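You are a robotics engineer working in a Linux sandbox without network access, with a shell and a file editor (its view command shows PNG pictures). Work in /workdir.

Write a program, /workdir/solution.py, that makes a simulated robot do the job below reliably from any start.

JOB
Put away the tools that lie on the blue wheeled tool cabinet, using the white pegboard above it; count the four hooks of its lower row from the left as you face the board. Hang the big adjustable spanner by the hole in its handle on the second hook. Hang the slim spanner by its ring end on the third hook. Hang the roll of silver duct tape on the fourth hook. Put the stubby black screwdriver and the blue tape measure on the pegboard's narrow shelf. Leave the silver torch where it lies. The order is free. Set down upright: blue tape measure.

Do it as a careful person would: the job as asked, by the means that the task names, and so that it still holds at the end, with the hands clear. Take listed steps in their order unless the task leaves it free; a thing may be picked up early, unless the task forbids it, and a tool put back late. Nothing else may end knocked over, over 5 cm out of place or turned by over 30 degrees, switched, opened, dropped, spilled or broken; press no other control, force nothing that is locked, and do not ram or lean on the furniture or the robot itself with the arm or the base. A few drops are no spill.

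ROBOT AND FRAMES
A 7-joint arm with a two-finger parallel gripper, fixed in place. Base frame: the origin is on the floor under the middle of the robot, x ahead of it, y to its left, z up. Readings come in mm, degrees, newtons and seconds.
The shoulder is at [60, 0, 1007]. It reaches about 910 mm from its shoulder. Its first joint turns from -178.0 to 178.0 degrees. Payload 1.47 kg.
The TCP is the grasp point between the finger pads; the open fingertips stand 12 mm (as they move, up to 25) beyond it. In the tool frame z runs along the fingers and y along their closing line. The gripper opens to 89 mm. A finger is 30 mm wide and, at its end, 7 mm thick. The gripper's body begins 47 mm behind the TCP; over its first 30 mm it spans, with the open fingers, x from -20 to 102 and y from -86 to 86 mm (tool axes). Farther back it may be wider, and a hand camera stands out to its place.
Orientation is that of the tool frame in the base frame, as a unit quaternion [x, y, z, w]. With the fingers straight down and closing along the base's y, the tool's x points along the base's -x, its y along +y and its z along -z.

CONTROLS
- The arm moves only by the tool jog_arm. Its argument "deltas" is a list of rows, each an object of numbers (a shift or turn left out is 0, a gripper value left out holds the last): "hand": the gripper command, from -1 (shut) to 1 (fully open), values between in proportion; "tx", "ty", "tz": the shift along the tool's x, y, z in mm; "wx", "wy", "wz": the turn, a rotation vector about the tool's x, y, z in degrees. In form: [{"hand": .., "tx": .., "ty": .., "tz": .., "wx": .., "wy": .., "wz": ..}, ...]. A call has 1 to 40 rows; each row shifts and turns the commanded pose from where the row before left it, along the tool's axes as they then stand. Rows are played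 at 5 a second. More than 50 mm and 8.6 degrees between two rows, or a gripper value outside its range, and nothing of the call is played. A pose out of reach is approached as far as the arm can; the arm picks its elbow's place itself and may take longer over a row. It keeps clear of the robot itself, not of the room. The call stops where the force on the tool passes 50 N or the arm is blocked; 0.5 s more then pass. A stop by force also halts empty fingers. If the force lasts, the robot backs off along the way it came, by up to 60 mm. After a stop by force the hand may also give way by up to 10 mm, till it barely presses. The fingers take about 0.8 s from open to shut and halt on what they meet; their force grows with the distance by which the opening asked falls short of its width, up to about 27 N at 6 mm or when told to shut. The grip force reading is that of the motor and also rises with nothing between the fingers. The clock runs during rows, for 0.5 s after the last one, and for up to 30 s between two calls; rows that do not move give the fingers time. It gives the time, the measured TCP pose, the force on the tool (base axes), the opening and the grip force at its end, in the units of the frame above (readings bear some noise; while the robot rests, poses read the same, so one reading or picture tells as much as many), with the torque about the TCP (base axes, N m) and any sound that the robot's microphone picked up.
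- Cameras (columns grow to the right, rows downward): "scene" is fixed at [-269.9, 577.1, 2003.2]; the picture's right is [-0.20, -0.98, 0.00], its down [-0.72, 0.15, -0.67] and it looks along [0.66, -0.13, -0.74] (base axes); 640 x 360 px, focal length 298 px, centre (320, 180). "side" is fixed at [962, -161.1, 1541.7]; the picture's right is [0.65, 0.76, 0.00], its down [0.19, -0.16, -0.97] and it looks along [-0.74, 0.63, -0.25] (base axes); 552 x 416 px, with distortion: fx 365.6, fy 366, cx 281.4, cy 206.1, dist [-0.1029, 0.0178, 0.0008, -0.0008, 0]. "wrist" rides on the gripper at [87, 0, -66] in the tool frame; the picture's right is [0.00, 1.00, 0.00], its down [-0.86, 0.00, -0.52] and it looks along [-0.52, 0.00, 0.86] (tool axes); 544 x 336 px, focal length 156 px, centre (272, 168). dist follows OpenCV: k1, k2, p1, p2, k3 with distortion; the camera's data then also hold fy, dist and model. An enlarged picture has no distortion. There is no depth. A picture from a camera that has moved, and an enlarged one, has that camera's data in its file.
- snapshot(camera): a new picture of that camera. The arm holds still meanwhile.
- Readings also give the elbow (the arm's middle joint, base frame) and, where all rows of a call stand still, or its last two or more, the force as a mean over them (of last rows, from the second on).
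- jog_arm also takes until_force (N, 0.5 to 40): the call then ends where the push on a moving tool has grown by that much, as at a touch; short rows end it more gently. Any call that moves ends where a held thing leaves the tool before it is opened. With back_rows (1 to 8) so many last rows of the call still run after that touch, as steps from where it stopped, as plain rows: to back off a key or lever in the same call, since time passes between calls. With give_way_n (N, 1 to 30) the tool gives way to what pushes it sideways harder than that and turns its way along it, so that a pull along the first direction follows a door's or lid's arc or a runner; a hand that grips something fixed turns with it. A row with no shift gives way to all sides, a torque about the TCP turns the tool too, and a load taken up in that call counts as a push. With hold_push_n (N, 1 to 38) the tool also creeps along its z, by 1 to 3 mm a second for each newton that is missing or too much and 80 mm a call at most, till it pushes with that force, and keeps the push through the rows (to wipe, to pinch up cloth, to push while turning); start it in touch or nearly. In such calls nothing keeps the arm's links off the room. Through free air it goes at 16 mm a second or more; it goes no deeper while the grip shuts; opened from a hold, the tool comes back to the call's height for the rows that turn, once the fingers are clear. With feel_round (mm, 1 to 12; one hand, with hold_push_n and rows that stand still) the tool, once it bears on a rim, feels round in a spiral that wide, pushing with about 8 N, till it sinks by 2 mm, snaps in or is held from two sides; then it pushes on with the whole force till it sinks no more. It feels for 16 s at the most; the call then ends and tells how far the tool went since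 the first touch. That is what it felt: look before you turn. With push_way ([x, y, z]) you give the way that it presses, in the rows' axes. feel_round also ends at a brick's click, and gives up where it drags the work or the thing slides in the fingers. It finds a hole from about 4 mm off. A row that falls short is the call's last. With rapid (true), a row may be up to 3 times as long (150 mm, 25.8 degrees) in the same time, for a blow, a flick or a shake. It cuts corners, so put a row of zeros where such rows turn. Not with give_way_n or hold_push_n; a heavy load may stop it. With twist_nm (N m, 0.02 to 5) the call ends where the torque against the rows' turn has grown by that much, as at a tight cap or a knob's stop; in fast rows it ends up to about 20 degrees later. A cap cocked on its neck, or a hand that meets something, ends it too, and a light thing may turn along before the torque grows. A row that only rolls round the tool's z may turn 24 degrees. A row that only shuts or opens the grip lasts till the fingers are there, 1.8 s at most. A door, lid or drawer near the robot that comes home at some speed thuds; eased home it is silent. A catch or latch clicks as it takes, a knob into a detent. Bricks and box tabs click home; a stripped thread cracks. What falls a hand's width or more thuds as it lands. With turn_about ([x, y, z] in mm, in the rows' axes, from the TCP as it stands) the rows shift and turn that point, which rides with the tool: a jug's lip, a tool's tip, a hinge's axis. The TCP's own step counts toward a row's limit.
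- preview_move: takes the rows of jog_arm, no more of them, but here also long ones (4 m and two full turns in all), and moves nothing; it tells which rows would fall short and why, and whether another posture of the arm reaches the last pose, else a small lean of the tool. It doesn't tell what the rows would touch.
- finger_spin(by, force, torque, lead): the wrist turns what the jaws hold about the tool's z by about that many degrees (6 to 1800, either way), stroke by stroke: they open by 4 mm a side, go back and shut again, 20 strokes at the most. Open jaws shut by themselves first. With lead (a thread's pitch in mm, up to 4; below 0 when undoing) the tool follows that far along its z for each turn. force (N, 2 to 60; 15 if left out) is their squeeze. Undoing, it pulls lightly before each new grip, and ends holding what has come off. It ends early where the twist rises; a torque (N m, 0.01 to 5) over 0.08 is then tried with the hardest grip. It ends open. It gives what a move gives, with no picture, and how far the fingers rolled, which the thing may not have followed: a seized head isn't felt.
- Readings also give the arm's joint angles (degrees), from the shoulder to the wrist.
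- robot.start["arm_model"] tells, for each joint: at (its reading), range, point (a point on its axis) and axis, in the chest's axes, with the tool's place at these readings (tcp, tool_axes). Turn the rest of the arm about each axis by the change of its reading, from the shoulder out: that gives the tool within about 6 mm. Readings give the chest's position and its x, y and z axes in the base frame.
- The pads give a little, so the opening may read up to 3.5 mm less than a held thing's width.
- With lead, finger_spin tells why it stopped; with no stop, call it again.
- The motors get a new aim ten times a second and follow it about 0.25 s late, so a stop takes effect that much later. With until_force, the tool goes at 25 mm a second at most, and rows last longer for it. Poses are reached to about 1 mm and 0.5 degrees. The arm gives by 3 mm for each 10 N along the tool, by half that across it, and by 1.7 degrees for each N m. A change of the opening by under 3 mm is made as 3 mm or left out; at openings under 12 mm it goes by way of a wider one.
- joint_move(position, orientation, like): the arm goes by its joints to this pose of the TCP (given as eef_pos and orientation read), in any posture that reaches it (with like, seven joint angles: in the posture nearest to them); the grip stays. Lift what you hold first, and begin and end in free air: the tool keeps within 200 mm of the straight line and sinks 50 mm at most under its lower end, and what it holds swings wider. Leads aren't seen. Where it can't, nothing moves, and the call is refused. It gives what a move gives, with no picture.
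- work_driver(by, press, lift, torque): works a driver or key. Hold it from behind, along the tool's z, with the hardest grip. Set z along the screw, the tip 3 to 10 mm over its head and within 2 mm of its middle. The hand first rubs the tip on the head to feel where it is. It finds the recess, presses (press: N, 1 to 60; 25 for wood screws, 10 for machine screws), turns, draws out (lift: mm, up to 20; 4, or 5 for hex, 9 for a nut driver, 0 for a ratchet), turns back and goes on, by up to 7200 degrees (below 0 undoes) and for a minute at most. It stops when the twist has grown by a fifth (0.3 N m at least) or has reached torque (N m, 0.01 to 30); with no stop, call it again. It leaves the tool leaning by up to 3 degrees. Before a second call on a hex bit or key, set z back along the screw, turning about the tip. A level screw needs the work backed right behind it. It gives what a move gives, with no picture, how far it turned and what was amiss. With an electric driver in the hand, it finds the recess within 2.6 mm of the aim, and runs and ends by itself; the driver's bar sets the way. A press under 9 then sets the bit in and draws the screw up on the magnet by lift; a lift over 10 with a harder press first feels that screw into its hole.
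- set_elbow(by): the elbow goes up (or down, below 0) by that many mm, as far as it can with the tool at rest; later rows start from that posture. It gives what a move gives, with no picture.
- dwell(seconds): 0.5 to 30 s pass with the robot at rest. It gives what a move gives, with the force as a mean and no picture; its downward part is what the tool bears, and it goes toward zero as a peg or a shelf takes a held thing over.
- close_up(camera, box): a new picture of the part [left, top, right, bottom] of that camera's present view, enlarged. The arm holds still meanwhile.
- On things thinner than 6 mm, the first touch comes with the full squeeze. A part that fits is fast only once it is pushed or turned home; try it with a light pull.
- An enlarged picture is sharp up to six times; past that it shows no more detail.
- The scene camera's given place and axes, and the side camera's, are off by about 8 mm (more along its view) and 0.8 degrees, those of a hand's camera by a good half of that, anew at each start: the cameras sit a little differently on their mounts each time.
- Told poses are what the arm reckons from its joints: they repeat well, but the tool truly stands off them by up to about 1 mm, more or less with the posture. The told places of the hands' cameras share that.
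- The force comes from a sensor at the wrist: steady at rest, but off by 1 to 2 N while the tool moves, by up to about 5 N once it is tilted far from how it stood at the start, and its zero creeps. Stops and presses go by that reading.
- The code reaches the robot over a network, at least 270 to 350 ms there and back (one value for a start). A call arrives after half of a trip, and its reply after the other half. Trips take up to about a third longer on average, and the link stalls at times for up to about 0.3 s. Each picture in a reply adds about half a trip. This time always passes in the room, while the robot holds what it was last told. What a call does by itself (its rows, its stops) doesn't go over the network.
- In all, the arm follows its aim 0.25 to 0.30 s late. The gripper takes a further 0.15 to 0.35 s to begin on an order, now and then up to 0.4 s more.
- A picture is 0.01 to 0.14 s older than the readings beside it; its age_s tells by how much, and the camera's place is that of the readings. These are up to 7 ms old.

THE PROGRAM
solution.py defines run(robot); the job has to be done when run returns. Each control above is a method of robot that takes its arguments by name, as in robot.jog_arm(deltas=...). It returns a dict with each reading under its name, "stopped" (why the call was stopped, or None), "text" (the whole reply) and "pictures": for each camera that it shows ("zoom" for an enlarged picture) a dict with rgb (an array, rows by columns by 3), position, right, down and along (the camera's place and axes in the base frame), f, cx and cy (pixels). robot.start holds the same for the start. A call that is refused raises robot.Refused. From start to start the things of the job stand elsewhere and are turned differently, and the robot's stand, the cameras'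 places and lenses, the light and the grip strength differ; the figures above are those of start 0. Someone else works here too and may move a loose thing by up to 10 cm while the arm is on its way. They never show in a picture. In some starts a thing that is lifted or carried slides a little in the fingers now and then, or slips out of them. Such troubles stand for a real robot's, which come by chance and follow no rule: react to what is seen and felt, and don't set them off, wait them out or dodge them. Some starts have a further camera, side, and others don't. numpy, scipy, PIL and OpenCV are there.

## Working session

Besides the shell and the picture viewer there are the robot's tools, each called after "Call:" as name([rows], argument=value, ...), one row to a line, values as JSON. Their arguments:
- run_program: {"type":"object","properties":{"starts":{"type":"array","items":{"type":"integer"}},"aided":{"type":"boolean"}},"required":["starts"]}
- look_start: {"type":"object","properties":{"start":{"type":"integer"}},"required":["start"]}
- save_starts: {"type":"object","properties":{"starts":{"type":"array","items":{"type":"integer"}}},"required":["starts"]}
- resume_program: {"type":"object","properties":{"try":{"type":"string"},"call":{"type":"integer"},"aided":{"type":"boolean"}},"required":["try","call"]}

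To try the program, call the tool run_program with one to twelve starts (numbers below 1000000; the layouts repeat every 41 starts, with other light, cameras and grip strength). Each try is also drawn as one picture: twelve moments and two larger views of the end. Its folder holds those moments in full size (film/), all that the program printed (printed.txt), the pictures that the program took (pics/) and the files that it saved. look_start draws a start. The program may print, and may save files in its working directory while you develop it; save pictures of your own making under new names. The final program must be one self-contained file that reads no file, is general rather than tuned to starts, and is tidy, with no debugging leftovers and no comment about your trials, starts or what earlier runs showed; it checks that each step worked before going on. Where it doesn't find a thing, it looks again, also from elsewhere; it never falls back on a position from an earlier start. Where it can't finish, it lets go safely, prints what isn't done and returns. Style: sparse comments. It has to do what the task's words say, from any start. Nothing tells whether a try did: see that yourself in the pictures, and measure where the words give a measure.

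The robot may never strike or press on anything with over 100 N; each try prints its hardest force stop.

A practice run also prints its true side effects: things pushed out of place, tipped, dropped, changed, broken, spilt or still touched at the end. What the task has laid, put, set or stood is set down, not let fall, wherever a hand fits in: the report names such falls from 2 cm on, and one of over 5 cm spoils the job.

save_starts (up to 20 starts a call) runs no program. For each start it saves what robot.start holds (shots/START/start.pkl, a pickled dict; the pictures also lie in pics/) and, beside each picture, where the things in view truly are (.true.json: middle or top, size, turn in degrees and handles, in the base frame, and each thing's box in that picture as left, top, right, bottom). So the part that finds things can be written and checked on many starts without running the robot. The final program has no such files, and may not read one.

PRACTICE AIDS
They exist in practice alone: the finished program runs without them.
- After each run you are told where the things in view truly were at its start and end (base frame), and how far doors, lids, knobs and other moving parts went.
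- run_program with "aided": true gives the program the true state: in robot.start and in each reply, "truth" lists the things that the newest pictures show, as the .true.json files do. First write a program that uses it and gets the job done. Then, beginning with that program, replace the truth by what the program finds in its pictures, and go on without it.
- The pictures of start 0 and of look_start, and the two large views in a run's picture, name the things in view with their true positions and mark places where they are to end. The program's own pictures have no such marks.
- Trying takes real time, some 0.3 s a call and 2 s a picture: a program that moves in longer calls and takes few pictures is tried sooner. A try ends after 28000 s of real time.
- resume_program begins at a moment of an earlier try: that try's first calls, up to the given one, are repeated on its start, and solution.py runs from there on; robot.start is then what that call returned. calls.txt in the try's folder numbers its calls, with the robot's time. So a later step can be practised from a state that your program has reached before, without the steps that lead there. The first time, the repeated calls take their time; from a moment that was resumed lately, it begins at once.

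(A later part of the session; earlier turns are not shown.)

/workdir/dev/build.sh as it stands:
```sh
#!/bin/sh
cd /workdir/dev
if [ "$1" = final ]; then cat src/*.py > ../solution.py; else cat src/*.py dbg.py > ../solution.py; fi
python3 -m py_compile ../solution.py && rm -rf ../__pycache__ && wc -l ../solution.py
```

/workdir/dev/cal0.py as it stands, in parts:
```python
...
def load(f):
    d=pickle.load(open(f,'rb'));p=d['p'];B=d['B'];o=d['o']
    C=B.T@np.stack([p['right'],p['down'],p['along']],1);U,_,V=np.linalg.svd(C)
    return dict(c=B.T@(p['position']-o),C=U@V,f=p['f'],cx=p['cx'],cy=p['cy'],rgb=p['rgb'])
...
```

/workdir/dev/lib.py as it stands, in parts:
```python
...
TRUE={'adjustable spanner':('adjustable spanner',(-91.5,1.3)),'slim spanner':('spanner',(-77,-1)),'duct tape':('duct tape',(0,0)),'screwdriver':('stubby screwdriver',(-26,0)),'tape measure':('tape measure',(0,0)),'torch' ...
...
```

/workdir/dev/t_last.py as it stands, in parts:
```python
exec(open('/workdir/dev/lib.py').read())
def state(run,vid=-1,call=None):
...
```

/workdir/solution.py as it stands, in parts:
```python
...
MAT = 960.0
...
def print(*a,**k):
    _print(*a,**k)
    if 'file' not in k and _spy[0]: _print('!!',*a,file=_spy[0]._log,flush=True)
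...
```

Call:
run_program(starts=[42,43,45,54,57,71], aided=true)

```text
start 42: the program ran to its end; ended at 748 s after 317 calls; force stops 0; side effects: none; picture: runs/038_start42/film.png
truly, at the start (base frame, mm): stubby screwdriver middle [557.0, 547.0, 976.0], turned -140.0 degrees; pegboard shelf top [479.0, 691.0, 1228.0], turned -45.0 degrees; tape measure middle [497.0, 682.0, 993.0], turned -17.0 degrees; adjustable spanner middle [354.0, 494.0, 968.0], turned -135.0 degrees; bottom second pegboard hook top [397.0, 771.0, 1423.0], turned -45.0 degrees; spanner middle [232.0, 556.0, 964.0], turned 85.0 degrees; bottom third pegboard hook top [559.0, 609.0, 1423.0], turned -45.0 degrees; duct tape middle [118.0, 711.0, 984.0], turned 132.0 degrees; bottom right pegboard hook top [734.0, 425.0, 1423.0], turned -45.0 degrees
truly, at the end (base frame, mm): stubby screwdriver middle [479.0, 690.0, 1244.0], turned -99.0 degrees; pegboard shelf top [479.0, 691.0, 1228.0], turned -45.0 degrees; tape measure middle [625.0, 547.0, 1261.0], turned -135.0 degrees; adjustable spanner middle [371.0, 747.0, 1330.0], turned -136.0 degrees; bottom second pegboard hook top [397.0, 771.0, 1423.0], turned -45.0 degrees; spanner middle [554.0, 604.0, 1341.0], turned -129.0 degrees; bottom third pegboard hook top [559.0, 609.0, 1423.0], turned -45.0 degrees; duct tape middle [735.0, 426.0, 1388.0], turned 35.0 degrees; bottom right pegboard hook top [734.0, 425.0, 1423.0], turned -45.0 degrees; wire brush middle [630.0, 573.0, 1497.0], turned 45.0 degrees; top tool cabinet drawer middle [296.0, 509.0, 872.0], slid to 0.0 (shut 0.0, open 375.0); masking tape middle [505.0, 699.0, 1589.0], turned 124.0 degrees; torch middle [616.0, 473.0, 982.0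], turned 45.0 degrees
truly, parts that move: top tool cabinet drawer slides from 0 (shut) to 375 (open) mm: 0 at the start, 0 to 0 on the way, 0 at the end; second tool cabinet drawer slides from 0 (shut) to 375 (open) mm: 0 at the start, 0 to 0 on the way, 0 at the end; third tool cabinet drawer slides from 0 (shut) to 375 (open) mm: 0 at the start, 0 to 0 on the way, 0 at the end; fourth tool cabinet drawer slides from 0 (shut) to 375 (open) mm: 0 at the start, 0 to 0 on the way, 0 at the end
order ['duct tape', 'adjustable spanner', 'slim spanner', 'tape measure', 'screwdriver']
duct tape: the hand met something on its way down
adjustable spanner: the hook's tip missed the hole
slim spanner: it slipped out of the fingers
tape measure: it slipped out of the fingers
slim spanner: it slipped out of the fingers
slim spanner: it slipped out of the fingers
All five tools are put away.

start 43: the program ran to its end; ended at 441 s after 181 calls; force stops 0; side effects: none; picture: runs/038_start43/film.png
truly, at the start (base frame, mm): stubby screwdriver middle [486.0, 372.0, 976.0], turned -161.0 degrees; pegboard shelf top [479.0, 549.0, 1228.0], turned -45.0 degrees; tape measure middle [460.0, 589.0, 993.0], turned 119.0 degrees; adjustable spanner middle [339.0, 368.0, 968.0], turned -135.0 degrees; bottom second pegboard hook top [397.0, 629.0, 1423.0], turned -45.0 degrees; spanner middle [225.0, 424.0, 964.0], turned 78.0 degrees; bottom third pegboard hook top [559.0, 468.0, 1423.0], turned -45.0 degrees; duct tape middle [176.0, 630.0, 984.0], turned 54.0 degrees; bottom right pegboard hook top [734.0, 283.0, 1423.0], turned -45.0 degrees
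truly, at the end (base frame, mm): stubby screwdriver middle [484.0, 547.0, 1244.0], turned -87.0 degrees; pegboard shelf top [479.0, 549.0, 1228.0], turned -45.0 degrees; tape measure middle [335.0, 695.0, 1261.0], turned -105.0 degrees; adjustable spanner middle [371.0, 604.0, 1330.0], turned -135.0 degrees; bottom second pegboard hook top [397.0, 629.0, 1423.0], turned -45.0 degrees; spanner middle [556.0, 464.0, 1341.0], turned -118.0 degrees; bottom third pegboard hook top [559.0, 468.0, 1423.0], turned -45.0 degrees; duct tape middle [734.0, 284.0, 1388.0], turned -47.0 degrees; bottom right pegboard hook top [734.0, 283.0, 1423.0], turned -45.0 degrees; wire brush middle [630.0, 432.0, 1497.0], turned 45.0 degrees; top tool cabinet drawer middle [296.0, 367.0, 872.0], slid to 0.0 (shut 0.0, open 375.0); masking tape middle [505.0, 558.0, 1589.0], turned 124.0 degrees; torch middle [600.0, 347.0, 982.0], turned 45.0 degrees
truly, parts that move: top tool cabinet drawer slides from 0 (shut) to 375 (open) mm: 0 at the start, 0 to 0 on the way, 0 at the end; second tool cabinet drawer slides from 0 (shut) to 375 (open) mm: 0 at the start, 0 to 0 on the way, 0 at the end
order ['tape measure', 'duct tape', 'adjustable spanner', 'slim spanner', 'screwdriver']
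All five tools are put away.

start 45: the program ran to its end; ended at 407 s after 173 calls; force stops 0; side effects: none; picture: runs/038_start45/film.png
truly, at the start (base frame, mm): stubby screwdriver middle [406.0, -342.0, 976.0], turned 118.0 degrees; pegboard shelf top [620.0, -408.0, 1228.0], turned -135.0 degrees; tape measure middle [632.0, -331.0, 993.0], turned -134.0 degrees; adjustable spanner middle [437.0, -270.0, 968.0], turned 135.0 degrees; bottom second pegboard hook top [700.0, -326.0, 1423.0], turned -135.0 degrees; spanner middle [524.0, -207.0, 964.0], turned 141.0 degrees; bottom third pegboard hook top [538.0, -488.0, 1423.0], turned -135.0 degrees; duct tape middle [636.0, -107.0, 984.0], turned -174.0 degrees; bottom right pegboard hook top [354.0, -663.0, 1423.0], turned -135.0 degrees; top tool cabinet drawer middle [438.0, -226.0, 872.0], slid to 0.0 (shut 0.0, open 375.0)
truly, at the end (base frame, mm): stubby screwdriver middle [620.0, -405.0, 1244.0], turned -178.0 degrees; pegboard shelf top [620.0, -408.0, 1228.0], turned -135.0 degrees; tape measure middle [766.0, -264.0, 1261.0], turned 145.0 degrees; adjustable spanner middle [674.0, -298.0, 1329.0], turned 135.0 degrees; bottom second pegboard hook top [700.0, -326.0, 1423.0], turned -135.0 degrees; spanner middle [533.0, -483.0, 1341.0], turned 148.0 degrees; bottom third pegboard hook top [538.0, -488.0, 1423.0], turned -135.0 degrees; duct tape middle [354.0, -661.0, 1388.0], turned 51.0 degrees; bottom right pegboard hook top [354.0, -663.0, 1423.0], turned -135.0 degrees; wire brush middle [502.0, -560.0, 1497.0], turned -45.0 degrees; top tool cabinet drawer middle [438.0, -226.0, 872.0], slid to 0.0 (shut 0.0, open 375.0); masking tape middle [628.0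, -434.0, 1589.0], turned 34.0 degrees; torch middle [416.0, -532.0, 982.0], turned -45.0 degrees
truly, parts that move: top tool cabinet drawer slides from 0 (shut) to 375 (open) mm: 0 at the start, 0 to 0 on the way, 0 at the end; second tool cabinet drawer slides from 0 (shut) to 375 (open) mm: 0 at the start, 0 to 0 on the way, 0 at the end
order ['tape measure', 'duct tape', 'adjustable spanner', 'slim spanner', 'screwdriver']
All five tools are put away.

start 54: the program ran to its end; ended at 405 s after 173 calls; force stops 0; side effects: none; picture: runs/038_start54/film.png
truly, at the start (base frame, mm): stubby screwdriver middle [265.0, 309.0, 976.0], turned -143.0 degrees; pegboard shelf top [337.0, 691.0, 1228.0], turned -45.0 degrees; tape measure middle [73.0, 832.0, 993.0], turned 111.0 degrees; adjustable spanner middle [195.0, 512.0, 968.0], turned -135.0 degrees; bottom second pegboard hook top [256.0, 771.0, 1423.0], turned -45.0 degrees; spanner middle [128.0, 600.0, 964.0], turned -175.0 degrees; bottom third pegboard hook top [417.0, 609.0, 1423.0], turned -45.0 degrees; duct tape middle [-18.0, 660.0, 984.0], turned -130.0 degrees; bottom right pegboard hook top [592.0, 425.0, 1423.0], turned -45.0 degrees
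truly, at the end (base frame, mm): stubby screwdriver middle [309.0, 723.0, 1244.0], turned 83.0 degrees; pegboard shelf top [337.0, 691.0, 1228.0], turned -45.0 degrees; tape measure middle [365.0, 668.0, 1261.0], turned 45.0 degrees; adjustable spanner middle [229.0, 746.0, 1330.0], turned -136.0 degrees; bottom second pegboard hook top [256.0, 771.0, 1423.0], turned -45.0 degrees; spanner middle [413.0, 603.0, 1341.0], turned -116.0 degrees; bottom third pegboard hook top [417.0, 609.0, 1423.0], turned -45.0 degrees; duct tape middle [593.0, 425.0, 1387.0], turned 132.0 degrees; bottom right pegboard hook top [592.0, 425.0, 1423.0], turned -45.0 degrees; wire brush middle [489.0, 573.0, 1497.0], turned 45.0 degrees; torch middle [457.0, 491.0, 982.0], turned 45.0 degrees; top tool cabinet drawer middle [155.0, 509.0, 872.0], slid to 0.0 (shut 0.0, open 375.0); masking tape middle [364.0, 699.0, 1589.0], turned 124.0 degrees
truly, parts that move: top tool cabinet drawer slides from 0 (shut) to 375 (open) mm: 0 at the start, 0 to 0 on the way, 0 at the end; second tool cabinet drawer slides from 0 (shut) to 375 (open) mm: 0 at the start, 0 to 0 on the way, 0 at the end; third tool cabinet drawer slides from 0 (shut) to 375 (open) mm: 0 at the start, 0 to 0 on the way, 0 at the end; fourth tool cabinet drawer slides from 0 (shut) to 375 (open) mm: 0 at the start, 0 to 0 on the way, 0 at the end
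order ['duct tape', 'adjustable spanner', 'slim spanner', 'screwdriver', 'tape measure']
All five tools are put away.

start 57: the program ran to its end; ended at 496 s after 188 calls; force stops 0; side effects: none; picture: runs/038_start57/film.png
truly, at the start (base frame, mm): stubby screwdriver middle [308.0, -529.0, 976.0], turned -57.0 degrees; pegboard shelf top [549.0, -549.0, 1228.0], turned -135.0 degrees; tape measure middle [507.0, -539.0, 993.0], turned -26.0 degrees; adjustable spanner middle [373.0, -404.0, 968.0], turned 135.0 degrees; bottom second pegboard hook top [629.0, -468.0, 1423.0], turned -135.0 degrees; spanner middle [444.0, -305.0, 964.0], turned 135.0 degrees; bottom third pegboard hook top [468.0, -629.0, 1423.0], turned -135.0 degrees; duct tape middle [556.0, -231.0, 984.0], turned 59.0 degrees; bottom right pegboard hook top [283.0, -804.0, 1423.0], turned -135.0 degrees
truly, at the end (base frame, mm): stubby screwdriver middle [583.0, -524.0, 1244.0], turned -5.0 degrees; pegboard shelf top [549.0, -549.0, 1228.0], turned -135.0 degrees; tape measure middle [407.0, -695.0, 1261.0], turned -45.0 degrees; adjustable spanner middle [604.0, -441.0, 1330.0], turned 135.0 degrees; bottom second pegboard hook top [629.0, -468.0, 1423.0], turned -135.0 degrees; spanner middle [462.0, -624.0, 1341.0], turned 135.0 degrees; bottom third pegboard hook top [468.0, -629.0, 1423.0], turned -135.0 degrees; duct tape middle [282.0, -803.0, 1387.0], turned 42.0 degrees; bottom right pegboard hook top [283.0, -804.0, 1423.0], turned -135.0 degrees; torch middle [352.0, -666.0, 982.0], turned -45.0 degrees; wire brush middle [432.0, -701.0, 1497.0], turned -45.0 degrees; top tool cabinet drawer middle [367.0, -367.0, 872.0], slid to 0.0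 (shut 0.0, open 375.0); masking tape middle [558.0, -576.0, 1589.0], turned 34.0 degrees
truly, parts that move: top tool cabinet drawer slides from 0 (shut) to 375 (open) mm: 0 at the start, 0 to 0 on the way, 0 at the end; second tool cabinet drawer slides from 0 (shut) to 375 (open) mm: 0 at the start, 0 to 0 on the way, 0 at the end; third tool cabinet drawer slides from 0 (shut) to 375 (open) mm: 0 at the start, 0 to 0 on the way, 0 at the end; fourth tool cabinet drawer slides from 0 (shut) to 375 (open) mm: 0 at the start, 0 to 0 on the way, 0 at the end
order ['duct tape', 'adjustable spanner', 'slim spanner', 'screwdriver', 'tape measure']
adjustable spanner: it is not between the fingers
adjustable spanner: it slipped out of the fingers
All five tools are put away.

start 71: the program ran to its end; ended at 391 s after 155 calls; force stops 0; side effects: none; picture: runs/038_start71/film.png
truly, at the start (base frame, mm): stubby screwdriver middle [451.0, 187.0, 976.0], turned -3.0 degrees; pegboard shelf top [549.0, 549.0, 1228.0], turned -45.0 degrees; tape measure middle [542.0, 549.0, 993.0], turned -164.0 degrees; adjustable spanner middle [389.0, 342.0, 968.0], turned 40.0 degrees; bottom second pegboard hook top [468.0, 629.0, 1423.0], turned -45.0 degrees; spanner middle [315.0, 435.0, 964.0], turned -135.0 degrees; bottom third pegboard hook top [629.0, 468.0, 1423.0], turned -45.0 degrees; duct tape middle [170.0, 474.0, 984.0], turned -23.0 degrees; bottom right pegboard hook top [804.0, 283.0, 1423.0], turned -45.0 degrees
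truly, at the end (base frame, mm): stubby screwdriver middle [527.0, 580.0, 1244.0], turned 85.0 degrees; pegboard shelf top [549.0, 549.0, 1228.0], turned -45.0 degrees; tape measure middle [405.0, 694.0, 1261.0], turned -136.0 degrees; adjustable spanner middle [441.0, 604.0, 1330.0], turned -134.0 degrees; bottom second pegboard hook top [468.0, 629.0, 1423.0], turned -45.0 degrees; spanner middle [625.0, 463.0, 1341.0], turned -134.0 degrees; bottom third pegboard hook top [629.0, 468.0, 1423.0], turned -45.0 degrees; duct tape middle [808.0, 286.0, 1387.0], turned -54.0 degrees; bottom right pegboard hook top [804.0, 283.0, 1423.0], turned -45.0 degrees; top tool cabinet drawer middle [367.0, 367.0, 872.0], slid to 0.0 (shut 0.0, open 375.0); torch middle [675.0, 343.0, 982.0], turned 45.0 degrees; wire brush middle [701.0, 432.0, 1497.0], turned 45.0 degrees; masking tape middle [307.0, 828.0, 1385.0], turned 125.0 degrees; masking tape middle [576.0, 558.0, 1589.0], turned 124.0 degrees; second tool cabinet drawer middle [367.0, 367.0, 779.0], slid to 0.0 (shut 0.0, open 375.0)
truly, parts that move: top tool cabinet drawer slides from 0 (shut) to 375 (open) mm: 0 at the start, 0 to 0 on the way, 0 at the end; second tool cabinet drawer slides from 0 (shut) to 375 (open) mm: 0 at the start, 0 to 0 on the way, 0 at the end; third tool cabinet drawer slides from 0 (shut) to 375 (open) mm: 0 at the start, 0 to 0 on the way, 0 at the end
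order ['tape measure', 'duct tape', 'adjustable spanner', 'slim spanner', 'screwdriver']
All five tools are put away.
```

```bash
cd /workdir/dev; cp final_032.py ../solution.py; cat > t_rests.py <<'EOF'
exec(open('/workdir/dev/lib.py').read())
from collections import Counter,defaultdict
C=defaultdict(Counter);odd=[]
for f in sorted(glob.glob('/workdir/runs/*/log.pkl')):
    run=f.split('/')[-2]
    try: L=pickle.load(open(f,'rb'));spy=open(f.replace('log.pkl','spy.txt')).read().split('\n')
    except Exception as e: continue
    n=0
    for l in spy:
        if l[:1].isdigit(): n=int(l.split()[0])
        if l.startswith('!!') and 'slipped' in l:
            name=l[3:].split(':')[0]
            if name not in TRUE: continue
            vs=[v for v in L['views'] if v['call']>n and v['truth']][:12]
            zs=[t['centre'][2] for v in vs[:6] for t in v['truth'] if t['name']==TRUE[name][0] and 'size' in t and not(name=='slim spanner' and t['centre'][2]<950)]
            if not vs: continue
            z=round(zs[-1]-MAT) if zs else None
            C[name][z]+=1
            if z is None or z>45 or z<0: odd.append((run,name,z))
for k,c in C.items(): print(k,sum(c.values()),dict(c))
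print(odd)
EOF
timeout 550 python3 t_rests.py
```

```text
tape measure 33 {33: 20, 23: 1, 284: 1, 16: 11}
slim spanner 43 {4: 36, 381: 3, 9: 3, 382: 1}
adjustable spanner 22 {8: 16, 369: 3, 370: 1, 15: 1, 13: 1}
screwdriver 21 {9: 3, -951: 1, 10: 1, 16: 9, 12: 1, 17: 4, 18: 1, 15: 1}
duct tape 4 {24: 3, -936: 1}
[('017_start6', 'slim spanner', 381), ('020_start0', 'screwdriver', -951), ('020_start0', 'adjustable spanner', 369), ('020_start17', 'adjustable spanner', 369), ('021_start21', 'adjustable spanner', 370), ('021_start34', 'tape measure', 284), ('023_start34', 'adjustable spanner', 369), ('029_start128', 'slim spanner', 381), ('029_start132', 'slim spanner', 382), ('029_start146', 'slim spanner', 381), ('037_start50', 'duct tape', -936)]
```

```bash
cd /workdir/dev; ./build.sh final; rm -rf src_039; cp -r src src_039; cp ../solution.py final_039.py; md5sum ../solution.py; diff final_032.py ../solution.py; awk 'length>120' ../solution.py | wc -l; grep -nE "truth|pickle|open\(" ../solution.py; python3 -m pyflakes ../solution.py 2>&1 | head
```

```text
1927 ../solution.py
c57b3db368a85ff60c9b0bd0a9c46710  ../solution.py
8a9
> from functools import partial
1128,1130c1129,1131
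< def rim_seeds(edges, rest, views, cabinet):
<     """Likely poses of a thing that points out over the rim."""
<     poses = []
---
> def blade_seeds(under, edges, rest, views, cabinet):
>     """Likely poses of a thing that points out over the rim or across another thing."""
>     crossings = []
1133,1137c1134,1141
<         y, yaw, back = grid(np.arange(15 - length, length - 14, 5), range(-60, 61, 12), (26, 34, 42, 50)).T
<         crossing = frame(np.outer(y, Y) + (out - RIM_WIDTH / 2) * X, spin(2, yaw))
<         poses.append(cabinet @ turn(2, 90 * side) @ crossing @ frame(np.outer(-back, X)) @ rest)
<     poses = np.concatenate(poses)
<     score = np.concatenate([np.multiply(*agreement(edges, part, views, 3, True)) for part in np.array_split(poses, 40)])
---
>         y, yaw = grid(np.arange(15 - length, length - 14, 5), range(-60, 61, 12)).T
>         spots = np.outer(y, Y) + (out - RIM_WIDTH / 2) * X
>         crossings.append(cabinet @ turn(2, 90 * side) @ frame(spots, spin(2, yaw)))
>     for other in under:
>         x, yaw = grid(np.arange(other.edges[:, 0].min(), other.edges[:, 0].max(), 5), range(0, 360, 12)).T
>         crossings.append(frame(moved(other.pose, np.outer(x, X)) * (1, 1, 0), spin(2, yaw)))
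>     poses = np.concatenate([np.concatenate(crossings) @ frame(-back * X) @ rest for back in (26, 34, 42, 50)])
>     score = np.concatenate([np.multiply(*agreement(edges, part, views, 3, True)) for part in np.array_split(poses, 60)])
1155,1156c1159,1160
< def search(thing, views, cabinet):
<     """The best sighting of a thing anywhere on the mat, and the edges it shows."""
---
> def search(thing, views, under, cabinet):
>     """The best sighting of a thing on the mat or on the things under it, and the edges it shows."""
1166c1170
<         sow = blue_seeds if BLUE in kinds else bright_seeds if BRIGHT in kinds else rim_seeds
---
>         sow = blue_seeds if BLUE in kinds else bright_seeds if BRIGHT in kinds else partial(blade_seeds, under)
1174c1178
<     if isinstance(thing, Spanner) and rank(found[0]) < 0.75:
---
>     if (under or isinstance(thing, Spanner)) and rank(found[0]) < 0.75:
1271a1276,1279
> def shadow(balls):
>     return balls * (1, 1, 0, 1) + (0, 0, MAT, 0)
> 
> 
1295c1303
<         self.things = [BigSpanner(), SlimSpanner(), DuctTape(), Torch(), TapeMeasure(), Screwdriver()]
---
>         self.things = [DuctTape(), BigSpanner(), SlimSpanner(), Torch(), TapeMeasure(), Screwdriver()]
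1322a1331,1335
>     def goals(self, thing):
>         """Its places. The middle of the shelf is kept for the screwdriver, which needs the room."""
>         kept = isinstance(thing, TapeMeasure) and any(isinstance(t, Screwdriver) and not t.placed for t in self.things)
>         return [(path, cost + 400 * (kept and abs(path[-1][0, 3]) < 100)) for path, cost in thing.goals(self.hooks)]
> 
1377c1390
<         goals, pose = thing.goals(self.hooks), thing.pose
---
>         goals, pose = self.goals(thing), thing.pose
1512c1525
<                 seen, edges = search(thing, cleared(views, thing, self.others(thing), self.cabinet), self.cabinet)
---
>                 seen, edges = search(thing, cleared(views, thing, self.others(thing), self.cabinet), [], self.cabinet)
1514a1528,1529
>             for thing in [t for t in self.on_the_mat if isinstance(t, (DuctTape, ShelfThing))]:
>                 self.seek_on_spanners(thing, views)
1517a1533,1542
>     def seek_on_spanners(self, thing, views):
>         """A thing that is missing, or overlaps a spanner, may have fallen onto it."""
>         under = [t for t in self.others(thing) if isinstance(t, Spanner)]
>         tall = [t for t in self.others(thing) if t not in under]
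>         blocks = [part for spanner in under for part in spanner.blocks()]
>         if under and (thing.pose is None or gaps(shadow(carried(thing.pose, thing.balls)), blocks).min() < 0):
>             seen, edges = search(thing, cleared(views, thing, tall, self.cabinet), under, self.cabinet)
>             if merit(seen) > self.least_merit + 0.05:
>                 thing.pose, thing.edges = seen.pose, edges
> 
1792c1817
<             goals = [(path, cost + 50 * attempt * rng.random()) for path, cost in thing.goals(self.hooks)]
---
>             goals = [(path, cost + 50 * attempt * rng.random()) for path, cost in self.goals(thing)]
1836,1837c1861
<         shadows = carried(poses, arm.tool_balls(load=load)) * (1, 1, 0, 1) + (0, 0, MAT, 0)
<         room = np.minimum(gaps(shadows, self.loose()).min(1), 40)
---
>         room = np.minimum(gaps(shadow(carried(poses, arm.tool_balls(load=load))), self.loose()).min(1), 40)
0
python3.13: No module named pyflakes
```

Call:
run_program(starts=[410,412,415,417,419,422,424,429,433,437,441,448])

```text
start 410: the program ran to its end; ended at 455 s after 194 calls; force stops 0; side effects: none; picture: runs/039_start410/film.png
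truly, at the start (base frame, mm): stubby screwdriver middle [371.0, 304.0, 976.0], turned -66.0 degrees; pegboard shelf top [443.0, 655.0, 1228.0], turned -45.0 degrees; tape measure middle [446.0, 604.0, 993.0], turned -128.0 degrees; adjustable spanner middle [313.0, 465.0, 968.0], turned -135.0 degrees; bottom second pegboard hook top [362.0, 735.0, 1423.0], turned -45.0 degrees; spanner middle [227.0, 557.0, 964.0], turned 91.0 degrees; bottom third pegboard hook top [523.0, 574.0, 1423.0], turned -45.0 degrees; duct tape middle [73.0, 610.0, 984.0], turned 47.0 degrees; bottom right pegboard hook top [698.0, 389.0, 1423.0], turned -45.0 degrees
truly, at the end (base frame, mm): stubby screwdriver middle [450.0, 655.0, 1244.0], turned -96.0 degrees; pegboard shelf top [443.0, 655.0, 1228.0], turned -45.0 degrees; tape measure middle [588.0, 511.0, 1261.0], turned -135.0 degrees; adjustable spanner middle [335.0, 710.0, 1330.0], turned -136.0 degrees; bottom second pegboard hook top [362.0, 735.0, 1423.0], turned -45.0 degrees; spanner middle [517.0, 566.0, 1341.0], turned -119.0 degrees; bottom third pegboard hook top [523.0, 574.0, 1423.0], turned -45.0 degrees; duct tape middle [699.0, 392.0, 1387.0], turned -44.0 degrees; bottom right pegboard hook top [698.0, 389.0, 1423.0], turned -45.0 degrees; wire brush middle [595.0, 538.0, 1497.0], turned 45.0 degrees; masking tape middle [470.0, 664.0, 1589.0], turned 124.0 degrees; torch middle [574.0, 444.0, 982.0], turned 45.0 degrees
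truly, parts that move: top tool cabinet drawer slides from 0 (shut) to 375 (open) mm: 0 at the start, 0 to 0 on the way, 0 at the end; second tool cabinet drawer slides from 0 (shut) to 375 (open) mm: 0 at the start, 0 to 0 on the way, 0 at the end; third tool cabinet drawer slides from 0 (shut) to 375 (open) mm: 0 at the start, 0 to 0 on the way, 0 at the end; fourth tool cabinet drawer slides from 0 (shut) to 375 (open) mm: 0 at the start, 0 to 0 on the way, 0 at the end
slim spanner: it slipped out of the fingers
All five tools are put away.

start 412: the program ran to its end; ended at 554 s after 213 calls; force stops 0; side effects: none; picture: runs/039_start412/film.png
truly, at the start (base frame, mm): stubby screwdriver middle [486.0, 372.0, 976.0], turned -161.0 degrees; pegboard shelf top [479.0, 549.0, 1228.0], turned -45.0 degrees; tape measure middle [460.0, 589.0, 993.0], turned 119.0 degrees; adjustable spanner middle [339.0, 368.0, 968.0], turned -135.0 degrees; bottom second pegboard hook top [397.0, 629.0, 1423.0], turned -45.0 degrees; spanner middle [225.0, 424.0, 964.0], turned 78.0 degrees; bottom third pegboard hook top [559.0, 468.0, 1423.0], turned -45.0 degrees; duct tape middle [176.0, 630.0, 984.0], turned 54.0 degrees; bottom right pegboard hook top [734.0, 283.0, 1423.0], turned -45.0 degrees
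truly, at the end (base frame, mm): stubby screwdriver middle [477.0, 550.0, 1244.0], turned -74.0 degrees; pegboard shelf top [479.0, 549.0, 1228.0], turned -45.0 degrees; tape measure middle [334.0, 695.0, 1261.0], turned -95.0 degrees; adjustable spanner middle [370.0, 604.0, 1330.0], turned -134.0 degrees; bottom second pegboard hook top [397.0, 629.0, 1423.0], turned -45.0 degrees; spanner middle [553.0, 461.0, 1341.0], turned -128.0 degrees; bottom third pegboard hook top [559.0, 468.0, 1423.0], turned -45.0 degrees; duct tape middle [734.0, 284.0, 1388.0], turned -47.0 degrees; bottom right pegboard hook top [734.0, 283.0, 1423.0], turned -45.0 degrees; wire brush middle [630.0, 432.0, 1497.0], turned 45.0 degrees; masking tape middle [505.0, 558.0, 1589.0], turned 124.0 degrees; torch middle [600.0, 347.0, 982.0], turned 45.0 degrees
truly, parts that move: top tool cabinet drawer slides from 0 (shut) to 375 (open) mm: 0 at the start, 0 to 0 on the way, 0 at the end; second tool cabinet drawer slides from 0 (shut) to 375 (open) mm: 0 at the start, 0 to 0 on the way, 0 at the end; third tool cabinet drawer slides from 0 (shut) to 375 (open) mm: 0 at the start, 0 to 0 on the way, 0 at the end; fourth tool cabinet drawer slides from 0 (shut) to 375 (open) mm: 0 at the start, 0 to 0 on the way, 0 at the end
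slim spanner: the hand met something on its way down
All five tools are put away.

start 415: the program ran to its end; ended at 527 s after 211 calls; force stops 0; side effects: none; picture: runs/039_start415/film.png
truly, at the start (base frame, mm): stubby screwdriver middle [100.0, -526.0, 976.0], turned 139.0 degrees; pegboard shelf top [479.0, -549.0, 1228.0], turned -135.0 degrees; tape measure middle [695.0, -353.0, 993.0], turned 48.0 degrees; adjustable spanner middle [296.0, -412.0, 968.0], turned 135.0 degrees; bottom second pegboard hook top [559.0, -468.0, 1423.0], turned -135.0 degrees; spanner middle [380.0, -350.0, 964.0], turned -24.0 degrees; bottom third pegboard hook top [397.0, -629.0, 1423.0], turned -135.0 degrees; duct tape middle [524.0, -226.0, 984.0], turned -5.0 degrees; bottom right pegboard hook top [213.0, -804.0, 1423.0], turned -135.0 degrees
truly, at the end (base frame, mm): stubby screwdriver middle [621.0, -402.0, 1244.0], turned -168.0 degrees; pegboard shelf top [479.0, -549.0, 1228.0], turned -135.0 degrees; tape measure middle [479.0, -551.0, 1261.0], turned 134.0 degrees; adjustable spanner middle [533.0, -441.0, 1330.0], turned 135.0 degrees; bottom second pegboard hook top [559.0, -468.0, 1423.0], turned -135.0 degrees; spanner middle [392.0, -625.0, 1341.0], turned 139.0 degrees; bottom third pegboard hook top [397.0, -629.0, 1423.0], turned -135.0 degrees; duct tape middle [215.0, -806.0, 1388.0], turned -130.0 degrees; bottom right pegboard hook top [213.0, -804.0, 1423.0], turned -135.0 degrees; wire brush middle [361.0, -701.0, 1497.0], turned -45.0 degrees; masking tape middle [487.0, -576.0, 1589.0], turned 34.0 degrees; torch middle [274.0, -673.0, 982.0], turned -45.0 degrees
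truly, parts that move: top tool cabinet drawer slides from 0 (shut) to 375 (open) mm: 0 at the start, 0 to 0 on the way, 0 at the end; second tool cabinet drawer slides from 0 (shut) to 375 (open) mm: 0 at the start, 0 to 0 on the way, 0 at the end; third tool cabinet drawer slides from 0 (shut) to 375 (open) mm: 0 at the start, 0 to 0 on the way, 0 at the end; fourth tool cabinet drawer slides from 0 (shut) to 375 (open) mm: 0 at the start, 0 to 0 on the way, 0 at the end
slim spanner: it is not between the fingers
All five tools are put away.

start 417: the program ran to its end; ended at 542 s after 217 calls; force stops 0; side effects: none; picture: runs/039_start417/film.png
truly, at the start (base frame, mm): stubby screwdriver middle [407.0, -68.0, 976.0], turned -153.0 degrees; pegboard shelf top [727.0, 150.0, 1228.0], turned -90.0 degrees; tape measure middle [683.0, 91.0, 993.0], turned -73.0 degrees; adjustable spanner middle [485.0, 84.0, 968.0], turned -12.0 degrees; bottom second pegboard hook top [726.0, 264.0, 1423.0], turned -90.0 degrees; spanner middle [506.0, 200.0, 964.0], turned 180.0 degrees; bottom third pegboard hook top [726.0, 36.0, 1423.0], turned -90.0 degrees; duct tape middle [570.0, 315.0, 984.0], turned -78.0 degrees; bottom right pegboard hook top [719.0, -218.0, 1423.0], turned -90.0 degrees; top tool cabinet drawer middle [454.0, 150.0, 872.0], slid to 15.3 (shut 0.0, open 375.0); torch middle [696.0, -120.0, 982.0], turned 0.0 degrees; wire brush middle [751.0, -41.0, 1497.0], turned 0.0 degrees
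truly, at the end (base frame, mm): stubby screwdriver middle [725.0, 150.0, 1244.0], turned -121.0 degrees; pegboard shelf top [727.0, 150.0, 1228.0], turned -90.0 degrees; tape measure middle [733.0, 358.0, 1261.0], turned 40.0 degrees; adjustable spanner middle [691.0, 265.0, 1330.0], turned 180.0 degrees; bottom second pegboard hook top [726.0, 264.0, 1423.0], turned -90.0 degrees; spanner middle [718.0, 35.0, 1341.0], turned -170.0 degrees; bottom third pegboard hook top [726.0, 36.0, 1423.0], turned -90.0 degrees; duct tape middle [723.0, -218.0, 1387.0], turned -93.0 degrees; bottom right pegboard hook top [719.0, -218.0, 1423.0], turned -90.0 degrees; wire brush middle [751.0, -41.0, 1497.0], turned 0.0 degrees; masking tape middle [752.0, 137.0, 1589.0], turned 79.0 degrees; torch middle [696.0, -120.0, 982.0], turned 0.0 degrees
truly, parts that move: top tool cabinet drawer slides from 0 (shut) to 375 (open) mm: 15.3 at the start, 15.3 to 15.3 on the way, 15.3 at the end; second tool cabinet drawer slides from 0 (shut) to 375 (open) mm: 0 at the start, 0 to 0 on the way, 0 at the end; third tool cabinet drawer slides from 0 (shut) to 375 (open) mm: 0 at the start, 0 to 0 on the way, 0 at the end; fourth tool cabinet drawer slides from 0 (shut) to 375 (open) mm: 0 at the start, 0 to 0 on the way, 0 at the end
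tape measure: it cannot go there as it is held
adjustable spanner: it slipped out of the fingers
All five tools are put away.

start 419: the program ran to its end; ended at 453 s after 194 calls; force stops 0; side effects: none; picture: runs/039_start419/film.png
truly, at the start (base frame, mm): stubby screwdriver middle [415.0, -98.0, 976.0], turned -168.0 degrees; pegboard shelf top [727.0, 150.0, 1228.0], turned -90.0 degrees; tape measure middle [693.0, 269.0, 993.0], turned -163.0 degrees; adjustable spanner middle [500.0, 112.0, 968.0], turned -180.0 degrees; bottom second pegboard hook top [726.0, 264.0, 1423.0], turned -90.0 degrees; spanner middle [480.0, 232.0, 964.0], turned 180.0 degrees; bottom third pegboard hook top [726.0, 36.0, 1423.0], turned -90.0 degrees; duct tape middle [663.0, 416.0, 984.0], turned 60.0 degrees; bottom right pegboard hook top [719.0, -218.0, 1423.0], turned -90.0 degrees; top tool cabinet drawer middle [454.0, 150.0, 872.0], slid to 15.3 (shut 0.0, open 375.0); torch middle [670.0, -88.0, 982.0], turned 0.0 degrees; wire brush middle [751.0, -41.0, 1497.0], turned 0.0 degrees
truly, at the end (base frame, mm): stubby screwdriver middle [725.0, 150.0, 1244.0], turned -123.0 degrees; pegboard shelf top [727.0, 150.0, 1228.0], turned -90.0 degrees; tape measure middle [731.0, 354.0, 1261.0], turned -140.0 degrees; adjustable spanner middle [690.0, 265.0, 1330.0], turned 179.0 degrees; bottom second pegboard hook top [726.0, 264.0, 1423.0], turned -90.0 degrees; spanner middle [718.0, 35.0, 1341.0], turned -163.0 degrees; bottom third pegboard hook top [726.0, 36.0, 1423.0], turned -90.0 degrees; duct tape middle [723.0, -217.0, 1387.0], turned -81.0 degrees; bottom right pegboard hook top [719.0, -218.0, 1423.0], turned -90.0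 degrees; wire brush middle [751.0, -41.0, 1497.0], turned 0.0 degrees; masking tape middle [752.0, 137.0, 1589.0], turned 79.0 degrees; torch middle [670.0, -88.0, 982.0], turned 0.0 degrees
truly, parts that move: top tool cabinet drawer slides from 0 (shut) to 375 (open) mm: 15.3 at the start, 15.3 to 15.3 on the way, 15.3 at the end; second tool cabinet drawer slides from 0 (shut) to 375 (open) mm: 0 at the start, 0 to 0 on the way, 0 at the end; third tool cabinet drawer slides from 0 (shut) to 375 (open) mm: 0 at the start, 0 to 0 on the way, 0 at the end; fourth tool cabinet drawer slides from 0 (shut) to 375 (open) mm: 0 at the start, 0 to 0 on the way, 0 at the end
tape measure: it slipped out of the fingers
slim spanner: it slipped out of the fingers
All five tools are put away.

start 422: the program ran to its end; ended at 372 s after 155 calls; force stops 0; side effects: none; picture: runs/039_start422/film.png
truly, at the start (base frame, mm): stubby screwdriver middle [532.0, -176.0, 976.0], turned -3.0 degrees; pegboard shelf top [827.0, 50.0, 1228.0], turned -90.0 degrees; tape measure middle [754.0, 11.0, 993.0], turned -132.0 degrees; adjustable spanner middle [600.0, -2.0, 968.0], turned 180.0 degrees; bottom second pegboard hook top [826.0, 164.0, 1423.0], turned -90.0 degrees; spanner middle [580.0, 118.0, 964.0], turned 180.0 degrees; bottom third pegboard hook top [826.0, -64.0, 1423.0], turned -90.0 degrees; duct tape middle [568.0, 265.0, 984.0], turned 30.0 degrees; bottom right pegboard hook top [819.0, -318.0, 1423.0], turned -90.0 degrees; top tool cabinet drawer middle [569.0, 50.0, 872.0], slid to 0.0 (shut 0.0, open 375.0)
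truly, at the end (base frame, mm): stubby screwdriver middle [833.0, 53.0, 1244.0], turned 41.0 degrees; pegboard shelf top [827.0, 50.0, 1228.0], turned -90.0 degrees; tape measure middle [828.0, 252.0, 1261.0], turned -150.0 degrees; adjustable spanner middle [790.0, 164.0, 1330.0], turned -180.0 degrees; bottom second pegboard hook top [826.0, 164.0, 1423.0], turned -90.0 degrees; spanner middle [818.0, -66.0, 1341.0], turned -157.0 degrees; bottom third pegboard hook top [826.0, -64.0, 1423.0], turned -90.0 degrees; duct tape middle [822.0, -317.0, 1387.0], turned -87.0 degrees; bottom right pegboard hook top [819.0, -318.0, 1423.0], turned -90.0 degrees; wire brush middle [851.0, -140.0, 1497.0], turned 0.0 degrees; torch middle [770.0, -202.0, 982.0], turned 0.0 degrees; masking tape middle [852.0, 37.0, 1589.0], turned 79.0 degrees
truly, parts that move: top tool cabinet drawer slides from 0 (shut) to 375 (open) mm: 0 at the start, 0 to 0 on the way, 0 at the end; second tool cabinet drawer slides from 0 (shut) to 375 (open) mm: 0 at the start, 0 to 0 on the way, 0 at the end; third tool cabinet drawer slides from 0 (shut) to 375 (open) mm: 0 at the start, 0 to 0 on the way, 0 at the end; fourth tool cabinet drawer slides from 0 (shut) to 375 (open) mm: 0 at the start, 0 to 0 on the way, 0 at the end
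All five tools are put away.

start 424: the program ran to its end; ended at 437 s after 177 calls; force stops 0; side effects: none; picture: runs/039_start424/film.png
truly, at the start (base frame, mm): stubby screwdriver middle [476.0, -28.0, 976.0], turned -71.0 degrees; pegboard shelf top [827.0, 150.0, 1228.0], turned -90.0 degrees; tape measure middle [819.0, 205.0, 993.0], turned 77.0 degrees; adjustable spanner middle [604.0, 113.0, 968.0], turned 158.0 degrees; bottom second pegboard hook top [826.0, 264.0, 1423.0], turned -90.0 degrees; spanner middle [580.0, 240.0, 964.0], turned 180.0 degrees; bottom third pegboard hook top [826.0, 36.0, 1423.0], turned -90.0 degrees; duct tape middle [575.0, 421.0, 984.0], turned -61.0 degrees; bottom right pegboard hook top [819.0, -218.0, 1423.0], turned -90.0 degrees; top tool cabinet drawer middle [569.0, 150.0, 872.0], slid to 0.0 (shut 0.0, open 375.0)
truly, at the end (base frame, mm): stubby screwdriver middle [834.0, 154.0, 1244.0], turned 40.0 degrees; pegboard shelf top [827.0, 150.0, 1228.0], turned -90.0 degrees; tape measure middle [838.0, -53.0, 1261.0], turned 0.0 degrees; adjustable spanner middle [789.0, 267.0, 1330.0], turned -180.0 degrees; bottom second pegboard hook top [826.0, 264.0, 1423.0], turned -90.0 degrees; spanner middle [819.0, 35.0, 1341.0], turned -173.0 degrees; bottom third pegboard hook top [826.0, 36.0, 1423.0], turned -90.0 degrees; duct tape middle [822.0, -219.0, 1387.0], turned -99.0 degrees; bottom right pegboard hook top [819.0, -218.0, 1423.0], turned -90.0 degrees; wire brush middle [851.0, -40.0, 1497.0], turned 0.0 degrees; masking tape middle [852.0, 137.0, 1589.0], turned 79.0 degrees; torch middle [770.0, -80.0, 982.0], turned 0.0 degrees
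truly, parts that move: top tool cabinet drawer slides from 0 (shut) to 375 (open) mm: 0 at the start, 0 to 0 on the way, 0 at the end; second tool cabinet drawer slides from 0 (shut) to 375 (open) mm: 0 at the start, 0 to 0 on the way, 0 at the end; third tool cabinet drawer slides from 0 (shut) to 375 (open) mm: 0 at the start, 0 to 0 on the way, 0 at the end; fourth tool cabinet drawer slides from 0 (shut) to 375 (open) mm: 0 at the start, 0 to 0 on the way, 0 at the end
All five tools are put away.

start 429: the program ran to its end; ended at 446 s after 176 calls; force stops 0; side effects: none; picture: runs/039_start429/film.png
truly, at the start (base frame, mm): stubby screwdriver middle [323.0, -395.0, 976.0], turned -108.0 degrees; pegboard shelf top [655.0, -443.0, 1228.0], turned -135.0 degrees; tape measure middle [732.0, -274.0, 993.0], turned -154.0 degrees; adjustable spanner middle [462.0, -349.0, 968.0], turned 135.0 degrees; bottom second pegboard hook top [735.0, -362.0, 1423.0], turned -135.0 degrees; spanner middle [523.0, -232.0, 964.0], turned -169.0 degrees; bottom third pegboard hook top [574.0, -523.0, 1423.0], turned -135.0 degrees; duct tape middle [688.0, -114.0, 984.0], turned -48.0 degrees; bottom right pegboard hook top [389.0, -698.0, 1423.0], turned -135.0 degrees; top tool cabinet drawer middle [473.0, -261.0, 872.0], slid to 0.0 (shut 0.0, open 375.0)
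truly, at the end (base frame, mm): stubby screwdriver middle [662.0, -444.0, 1244.0], turned -6.0 degrees; pegboard shelf top [655.0, -443.0, 1228.0], turned -135.0 degrees; tape measure middle [799.0, -298.0, 1261.0], turned 165.0 degrees; adjustable spanner middle [710.0, -335.0, 1330.0], turned 135.0 degrees; bottom second pegboard hook top [735.0, -362.0, 1423.0], turned -135.0 degrees; spanner middle [567.0, -518.0, 1341.0], turned 156.0 degrees; bottom third pegboard hook top [574.0, -523.0, 1423.0], turned -135.0 degrees; duct tape middle [389.0, -698.0, 1388.0], turned -135.0 degrees; bottom right pegboard hook top [389.0, -698.0, 1423.0], turned -135.0 degrees; wire brush middle [538.0, -595.0, 1497.0], turned -45.0 degrees; masking tape middle [664.0, -470.0, 1589.0], turned 34.0 degrees; torch middle [441.0, -611.0, 982.0], turned -45.0 degrees
truly, parts that move: top tool cabinet drawer slides from 0 (shut) to 375 (open) mm: 0 at the start, 0 to 0 on the way, 0 at the end; second tool cabinet drawer slides from 0 (shut) to 375 (open) mm: 0 at the start, 0 to 0 on the way, 0 at the end; third tool cabinet drawer slides from 0 (shut) to 375 (open) mm: 0 at the start, 0 to 0 on the way, 0 at the end
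duct tape: it is not between the fingers
All five tools are put away.

start 433: the program ran to its end; ended at 465 s after 197 calls; force stops 0; side effects: none; picture: runs/039_start433/film.png
truly, at the start (base frame, mm): stubby screwdriver middle [436.0, 213.0, 976.0], turned -45.0 degrees; pegboard shelf top [479.0, 620.0, 1228.0], turned -45.0 degrees; tape measure middle [533.0, 597.0, 993.0], turned 174.0 degrees; adjustable spanner middle [387.0, 429.0, 968.0], turned -135.0 degrees; bottom second pegboard hook top [397.0, 700.0, 1423.0], turned -45.0 degrees; spanner middle [243.0, 505.0, 964.0], turned -152.0 degrees; bottom third pegboard hook top [559.0, 538.0, 1423.0], turned -45.0 degrees; duct tape middle [216.0, 646.0, 984.0], turned -56.0 degrees; bottom right pegboard hook top [734.0, 354.0, 1423.0], turned -45.0 degrees
truly, at the end (base frame, mm): stubby screwdriver middle [480.0, 621.0, 1244.0], turned -87.0 degrees; pegboard shelf top [479.0, 620.0, 1228.0], turned -45.0 degrees; tape measure middle [335.0, 766.0, 1261.0], turned -105.0 degrees; adjustable spanner middle [372.0, 676.0, 1330.0], turned -136.0 degrees; bottom second pegboard hook top [397.0, 700.0, 1423.0], turned -45.0 degrees; spanner middle [556.0, 535.0, 1341.0], turned -120.0 degrees; bottom third pegboard hook top [559.0, 538.0, 1423.0], turned -45.0 degrees; duct tape middle [735.0, 357.0, 1387.0], turned 144.0 degrees; bottom right pegboard hook top [734.0, 354.0, 1423.0], turned -45.0 degrees; wire brush middle [630.0, 502.0, 1497.0], turned 45.0 degrees; masking tape middle [505.0, 628.0, 1589.0], turned 124.0 degrees; torch middle [648.0, 408.0, 982.0], turned 45.0 degrees
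truly, parts that move: top tool cabinet drawer slides from 0 (shut) to 375 (open) mm: 0 at the start, 0 to 0 on the way, 0 at the end; second tool cabinet drawer slides from 0 (shut) to 375 (open) mm: 0 at the start, 0 to 0 on the way, 0 at the end; third tool cabinet drawer slides from 0 (shut) to 375 (open) mm: 0 at the start, 0 to 0 on the way, 0 at the end; fourth tool cabinet drawer slides from 0 (shut) to 375 (open) mm: 0 at the start, 0 to 0 on the way, 0 at the end
adjustable spanner: it slipped out of the fingers
adjustable spanner: it slipped out of the fingers
All five tools are put away.

start 437: the program ran to its end; ended at 549 s after 226 calls; force stops 0; side effects: none; picture: runs/039_start437/film.png
truly, at the start (base frame, mm): stubby screwdriver middle [417.0, -32.0, 976.0], turned -66.0 degrees; pegboard shelf top [727.0, 150.0, 1228.0], turned -90.0 degrees; tape measure middle [663.0, 440.0, 993.0], turned -68.0 degrees; adjustable spanner middle [470.0, 132.0, 968.0], turned -164.0 degrees; bottom second pegboard hook top [726.0, 264.0, 1423.0], turned -90.0 degrees; spanner middle [492.0, 247.0, 964.0], turned 16.0 degrees; bottom third pegboard hook top [726.0, 36.0, 1423.0], turned -90.0 degrees; duct tape middle [402.0, 389.0, 984.0], turned -74.0 degrees; bottom right pegboard hook top [719.0, -218.0, 1423.0], turned -90.0 degrees; top tool cabinet drawer middle [454.0, 150.0, 872.0], slid to 15.4 (shut 0.0, open 375.0); torch middle [670.0, -76.0, 982.0], turned 0.0 degrees; wire brush middle [751.0, -41.0, 1497.0], turned 0.0 degrees
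truly, at the end (base frame, mm): stubby screwdriver middle [729.0, 148.0, 1244.0], turned -121.0 degrees; pegboard shelf top [727.0, 150.0, 1228.0], turned -90.0 degrees; tape measure middle [729.0, 357.0, 1261.0], turned -140.0 degrees; adjustable spanner middle [689.0, 264.0, 1330.0], turned 180.0 degrees; bottom second pegboard hook top [726.0, 264.0, 1423.0], turned -90.0 degrees; spanner middle [720.0, 34.0, 1341.0], turned -157.0 degrees; bottom third pegboard hook top [726.0, 36.0, 1423.0], turned -90.0 degrees; duct tape middle [718.0, -218.0, 1387.0], turned -101.0 degrees; bottom right pegboard hook top [719.0, -218.0, 1423.0], turned -90.0 degrees; wire brush middle [751.0, -41.0, 1497.0], turned 0.0 degrees; masking tape middle [752.0, 137.0, 1589.0], turned 79.0 degrees; torch middle [670.0, -76.0, 982.0], turned 0.0 degrees
truly, parts that move: top tool cabinet drawer slides from 0 (shut) to 375 (open) mm: 15.4 at the start, 15.4 to 15.4 on the way, 15.4 at the end; second tool cabinet drawer slides from 0 (shut) to 375 (open) mm: 0 at the start, 0 to 0 on the way, 0 at the end; third tool cabinet drawer slides from 0 (shut) to 375 (open) mm: 0 at the start, 0 to 0 on the way, 0 at the end; fourth tool cabinet drawer slides from 0 (shut) to 375 (open) mm: 0 at the start, 0 to 0 on the way, 0 at the end
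adjustable spanner: the hand met something on its way down
adjustable spanner: it slipped out of the fingers
adjustable spanner: it slipped out of the fingers
All five tools are put away.

start 441: the program ran to its end; ended at 388 s after 162 calls; force stops 0; side effects: none; picture: runs/039_start441/film.png
truly, at the start (base frame, mm): stubby screwdriver middle [344.0, -400.0, 976.0], turned -101.0 degrees; pegboard shelf top [691.0, -337.0, 1228.0], turned -135.0 degrees; tape measure middle [659.0, -289.0, 993.0], turned -156.0 degrees; adjustable spanner middle [500.0, -245.0, 968.0], turned 135.0 degrees; bottom second pegboard hook top [771.0, -256.0, 1423.0], turned -135.0 degrees; spanner middle [571.0, -146.0, 964.0], turned 135.0 degrees; bottom third pegboard hook top [609.0, -417.0, 1423.0], turned -135.0 degrees; duct tape middle [795.0, -103.0, 984.0], turned -83.0 degrees; bottom right pegboard hook top [425.0, -592.0, 1423.0], turned -135.0 degrees; top tool cabinet drawer middle [509.0, -155.0, 872.0], slid to 0.0 (shut 0.0, open 375.0)
truly, at the end (base frame, mm): stubby screwdriver middle [697.0, -339.0, 1244.0], turned -7.0 degrees; pegboard shelf top [691.0, -337.0, 1228.0], turned -135.0 degrees; tape measure middle [837.0, -195.0, 1261.0], turned 175.0 degrees; adjustable spanner middle [744.0, -228.0, 1329.0], turned 134.0 degrees; bottom second pegboard hook top [771.0, -256.0, 1423.0], turned -135.0 degrees; spanner middle [604.0, -414.0, 1341.0], turned 155.0 degrees; bottom third pegboard hook top [609.0, -417.0, 1423.0], turned -135.0 degrees; duct tape middle [425.0, -594.0, 1387.0], turned -136.0 degrees; bottom right pegboard hook top [425.0, -592.0, 1423.0], turned -135.0 degrees; wire brush middle [573.0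, -489.0, 1497.0], turned -45.0 degrees; masking tape middle [699.0, -364.0, 1589.0], turned 34.0 degrees; torch middle [479.0, -507.0, 982.0], turned -45.0 degrees
truly, parts that move: top tool cabinet drawer slides from 0 (shut) to 375 (open) mm: 0 at the start, 0 to 0 on the way, 0 at the end; second tool cabinet drawer slides from 0 (shut) to 375 (open) mm: 0 at the start, 0 to 0 on the way, 0 at the end
All five tools are put away.

start 448: the program ran to its end; ended at 516 s after 222 calls; force stops 0; side effects: none; picture: runs/039_start448/film.png
truly, at the start (base frame, mm): stubby screwdriver middle [364.0, 193.0, 976.0], turned -84.0 degrees; pegboard shelf top [479.0, 549.0, 1228.0], turned -45.0 degrees; tape measure middle [160.0, 558.0, 993.0], turned -111.0 degrees; adjustable spanner middle [356.0, 351.0, 968.0], turned -135.0 degrees; bottom second pegboard hook top [397.0, 629.0, 1423.0], turned -45.0 degrees; spanner middle [220.0, 411.0, 964.0], turned 71.0 degrees; bottom third pegboard hook top [559.0, 468.0, 1423.0], turned -45.0 degrees; duct tape middle [272.0, 700.0, 984.0], turned -85.0 degrees; bottom right pegboard hook top [734.0, 283.0, 1423.0], turned -45.0 degrees
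truly, at the end (base frame, mm): stubby screwdriver middle [478.0, 557.0, 1244.0], turned 83.0 degrees; pegboard shelf top [479.0, 549.0, 1228.0], turned -45.0 degrees; tape measure middle [334.0, 695.0, 1261.0], turned -95.0 degrees; adjustable spanner middle [370.0, 605.0, 1330.0], turned -137.0 degrees; bottom second pegboard hook top [397.0, 629.0, 1423.0], turned -45.0 degrees; spanner middle [554.0, 462.0, 1341.0], turned -119.0 degrees; bottom third pegboard hook top [559.0, 468.0, 1423.0], turned -45.0 degrees; duct tape middle [731.0, 283.0, 1387.0], turned 144.0 degrees; bottom right pegboard hook top [734.0, 283.0, 1423.0], turned -45.0 degrees; wire brush middle [630.0, 432.0, 1497.0], turned 45.0 degrees; masking tape middle [505.0, 558.0, 1589.0], turned 124.0 degrees; torch middle [618.0, 330.0, 982.0], turned 45.0 degrees
truly, parts that move: top tool cabinet drawer slides from 0 (shut) to 375 (open) mm: 0 at the start, 0 to 0 on the way, 0 at the end; second tool cabinet drawer slides from 0 (shut) to 375 (open) mm: 0 at the start, 0 to 0 on the way, 0 at the end; third tool cabinet drawer slides from 0 (shut) to 375 (open) mm: 0 at the start, 0 to 0 on the way, 0 at the end; fourth tool cabinet drawer slides from 0 (shut) to 375 (open) mm: 0 at the start, 0 to 0 on the way, 0 at the end
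screwdriver: it slipped out of the fingers
slim spanner: it slipped out of the fingers
slim spanner: it slipped out of the fingers
All five tools are put away.
```

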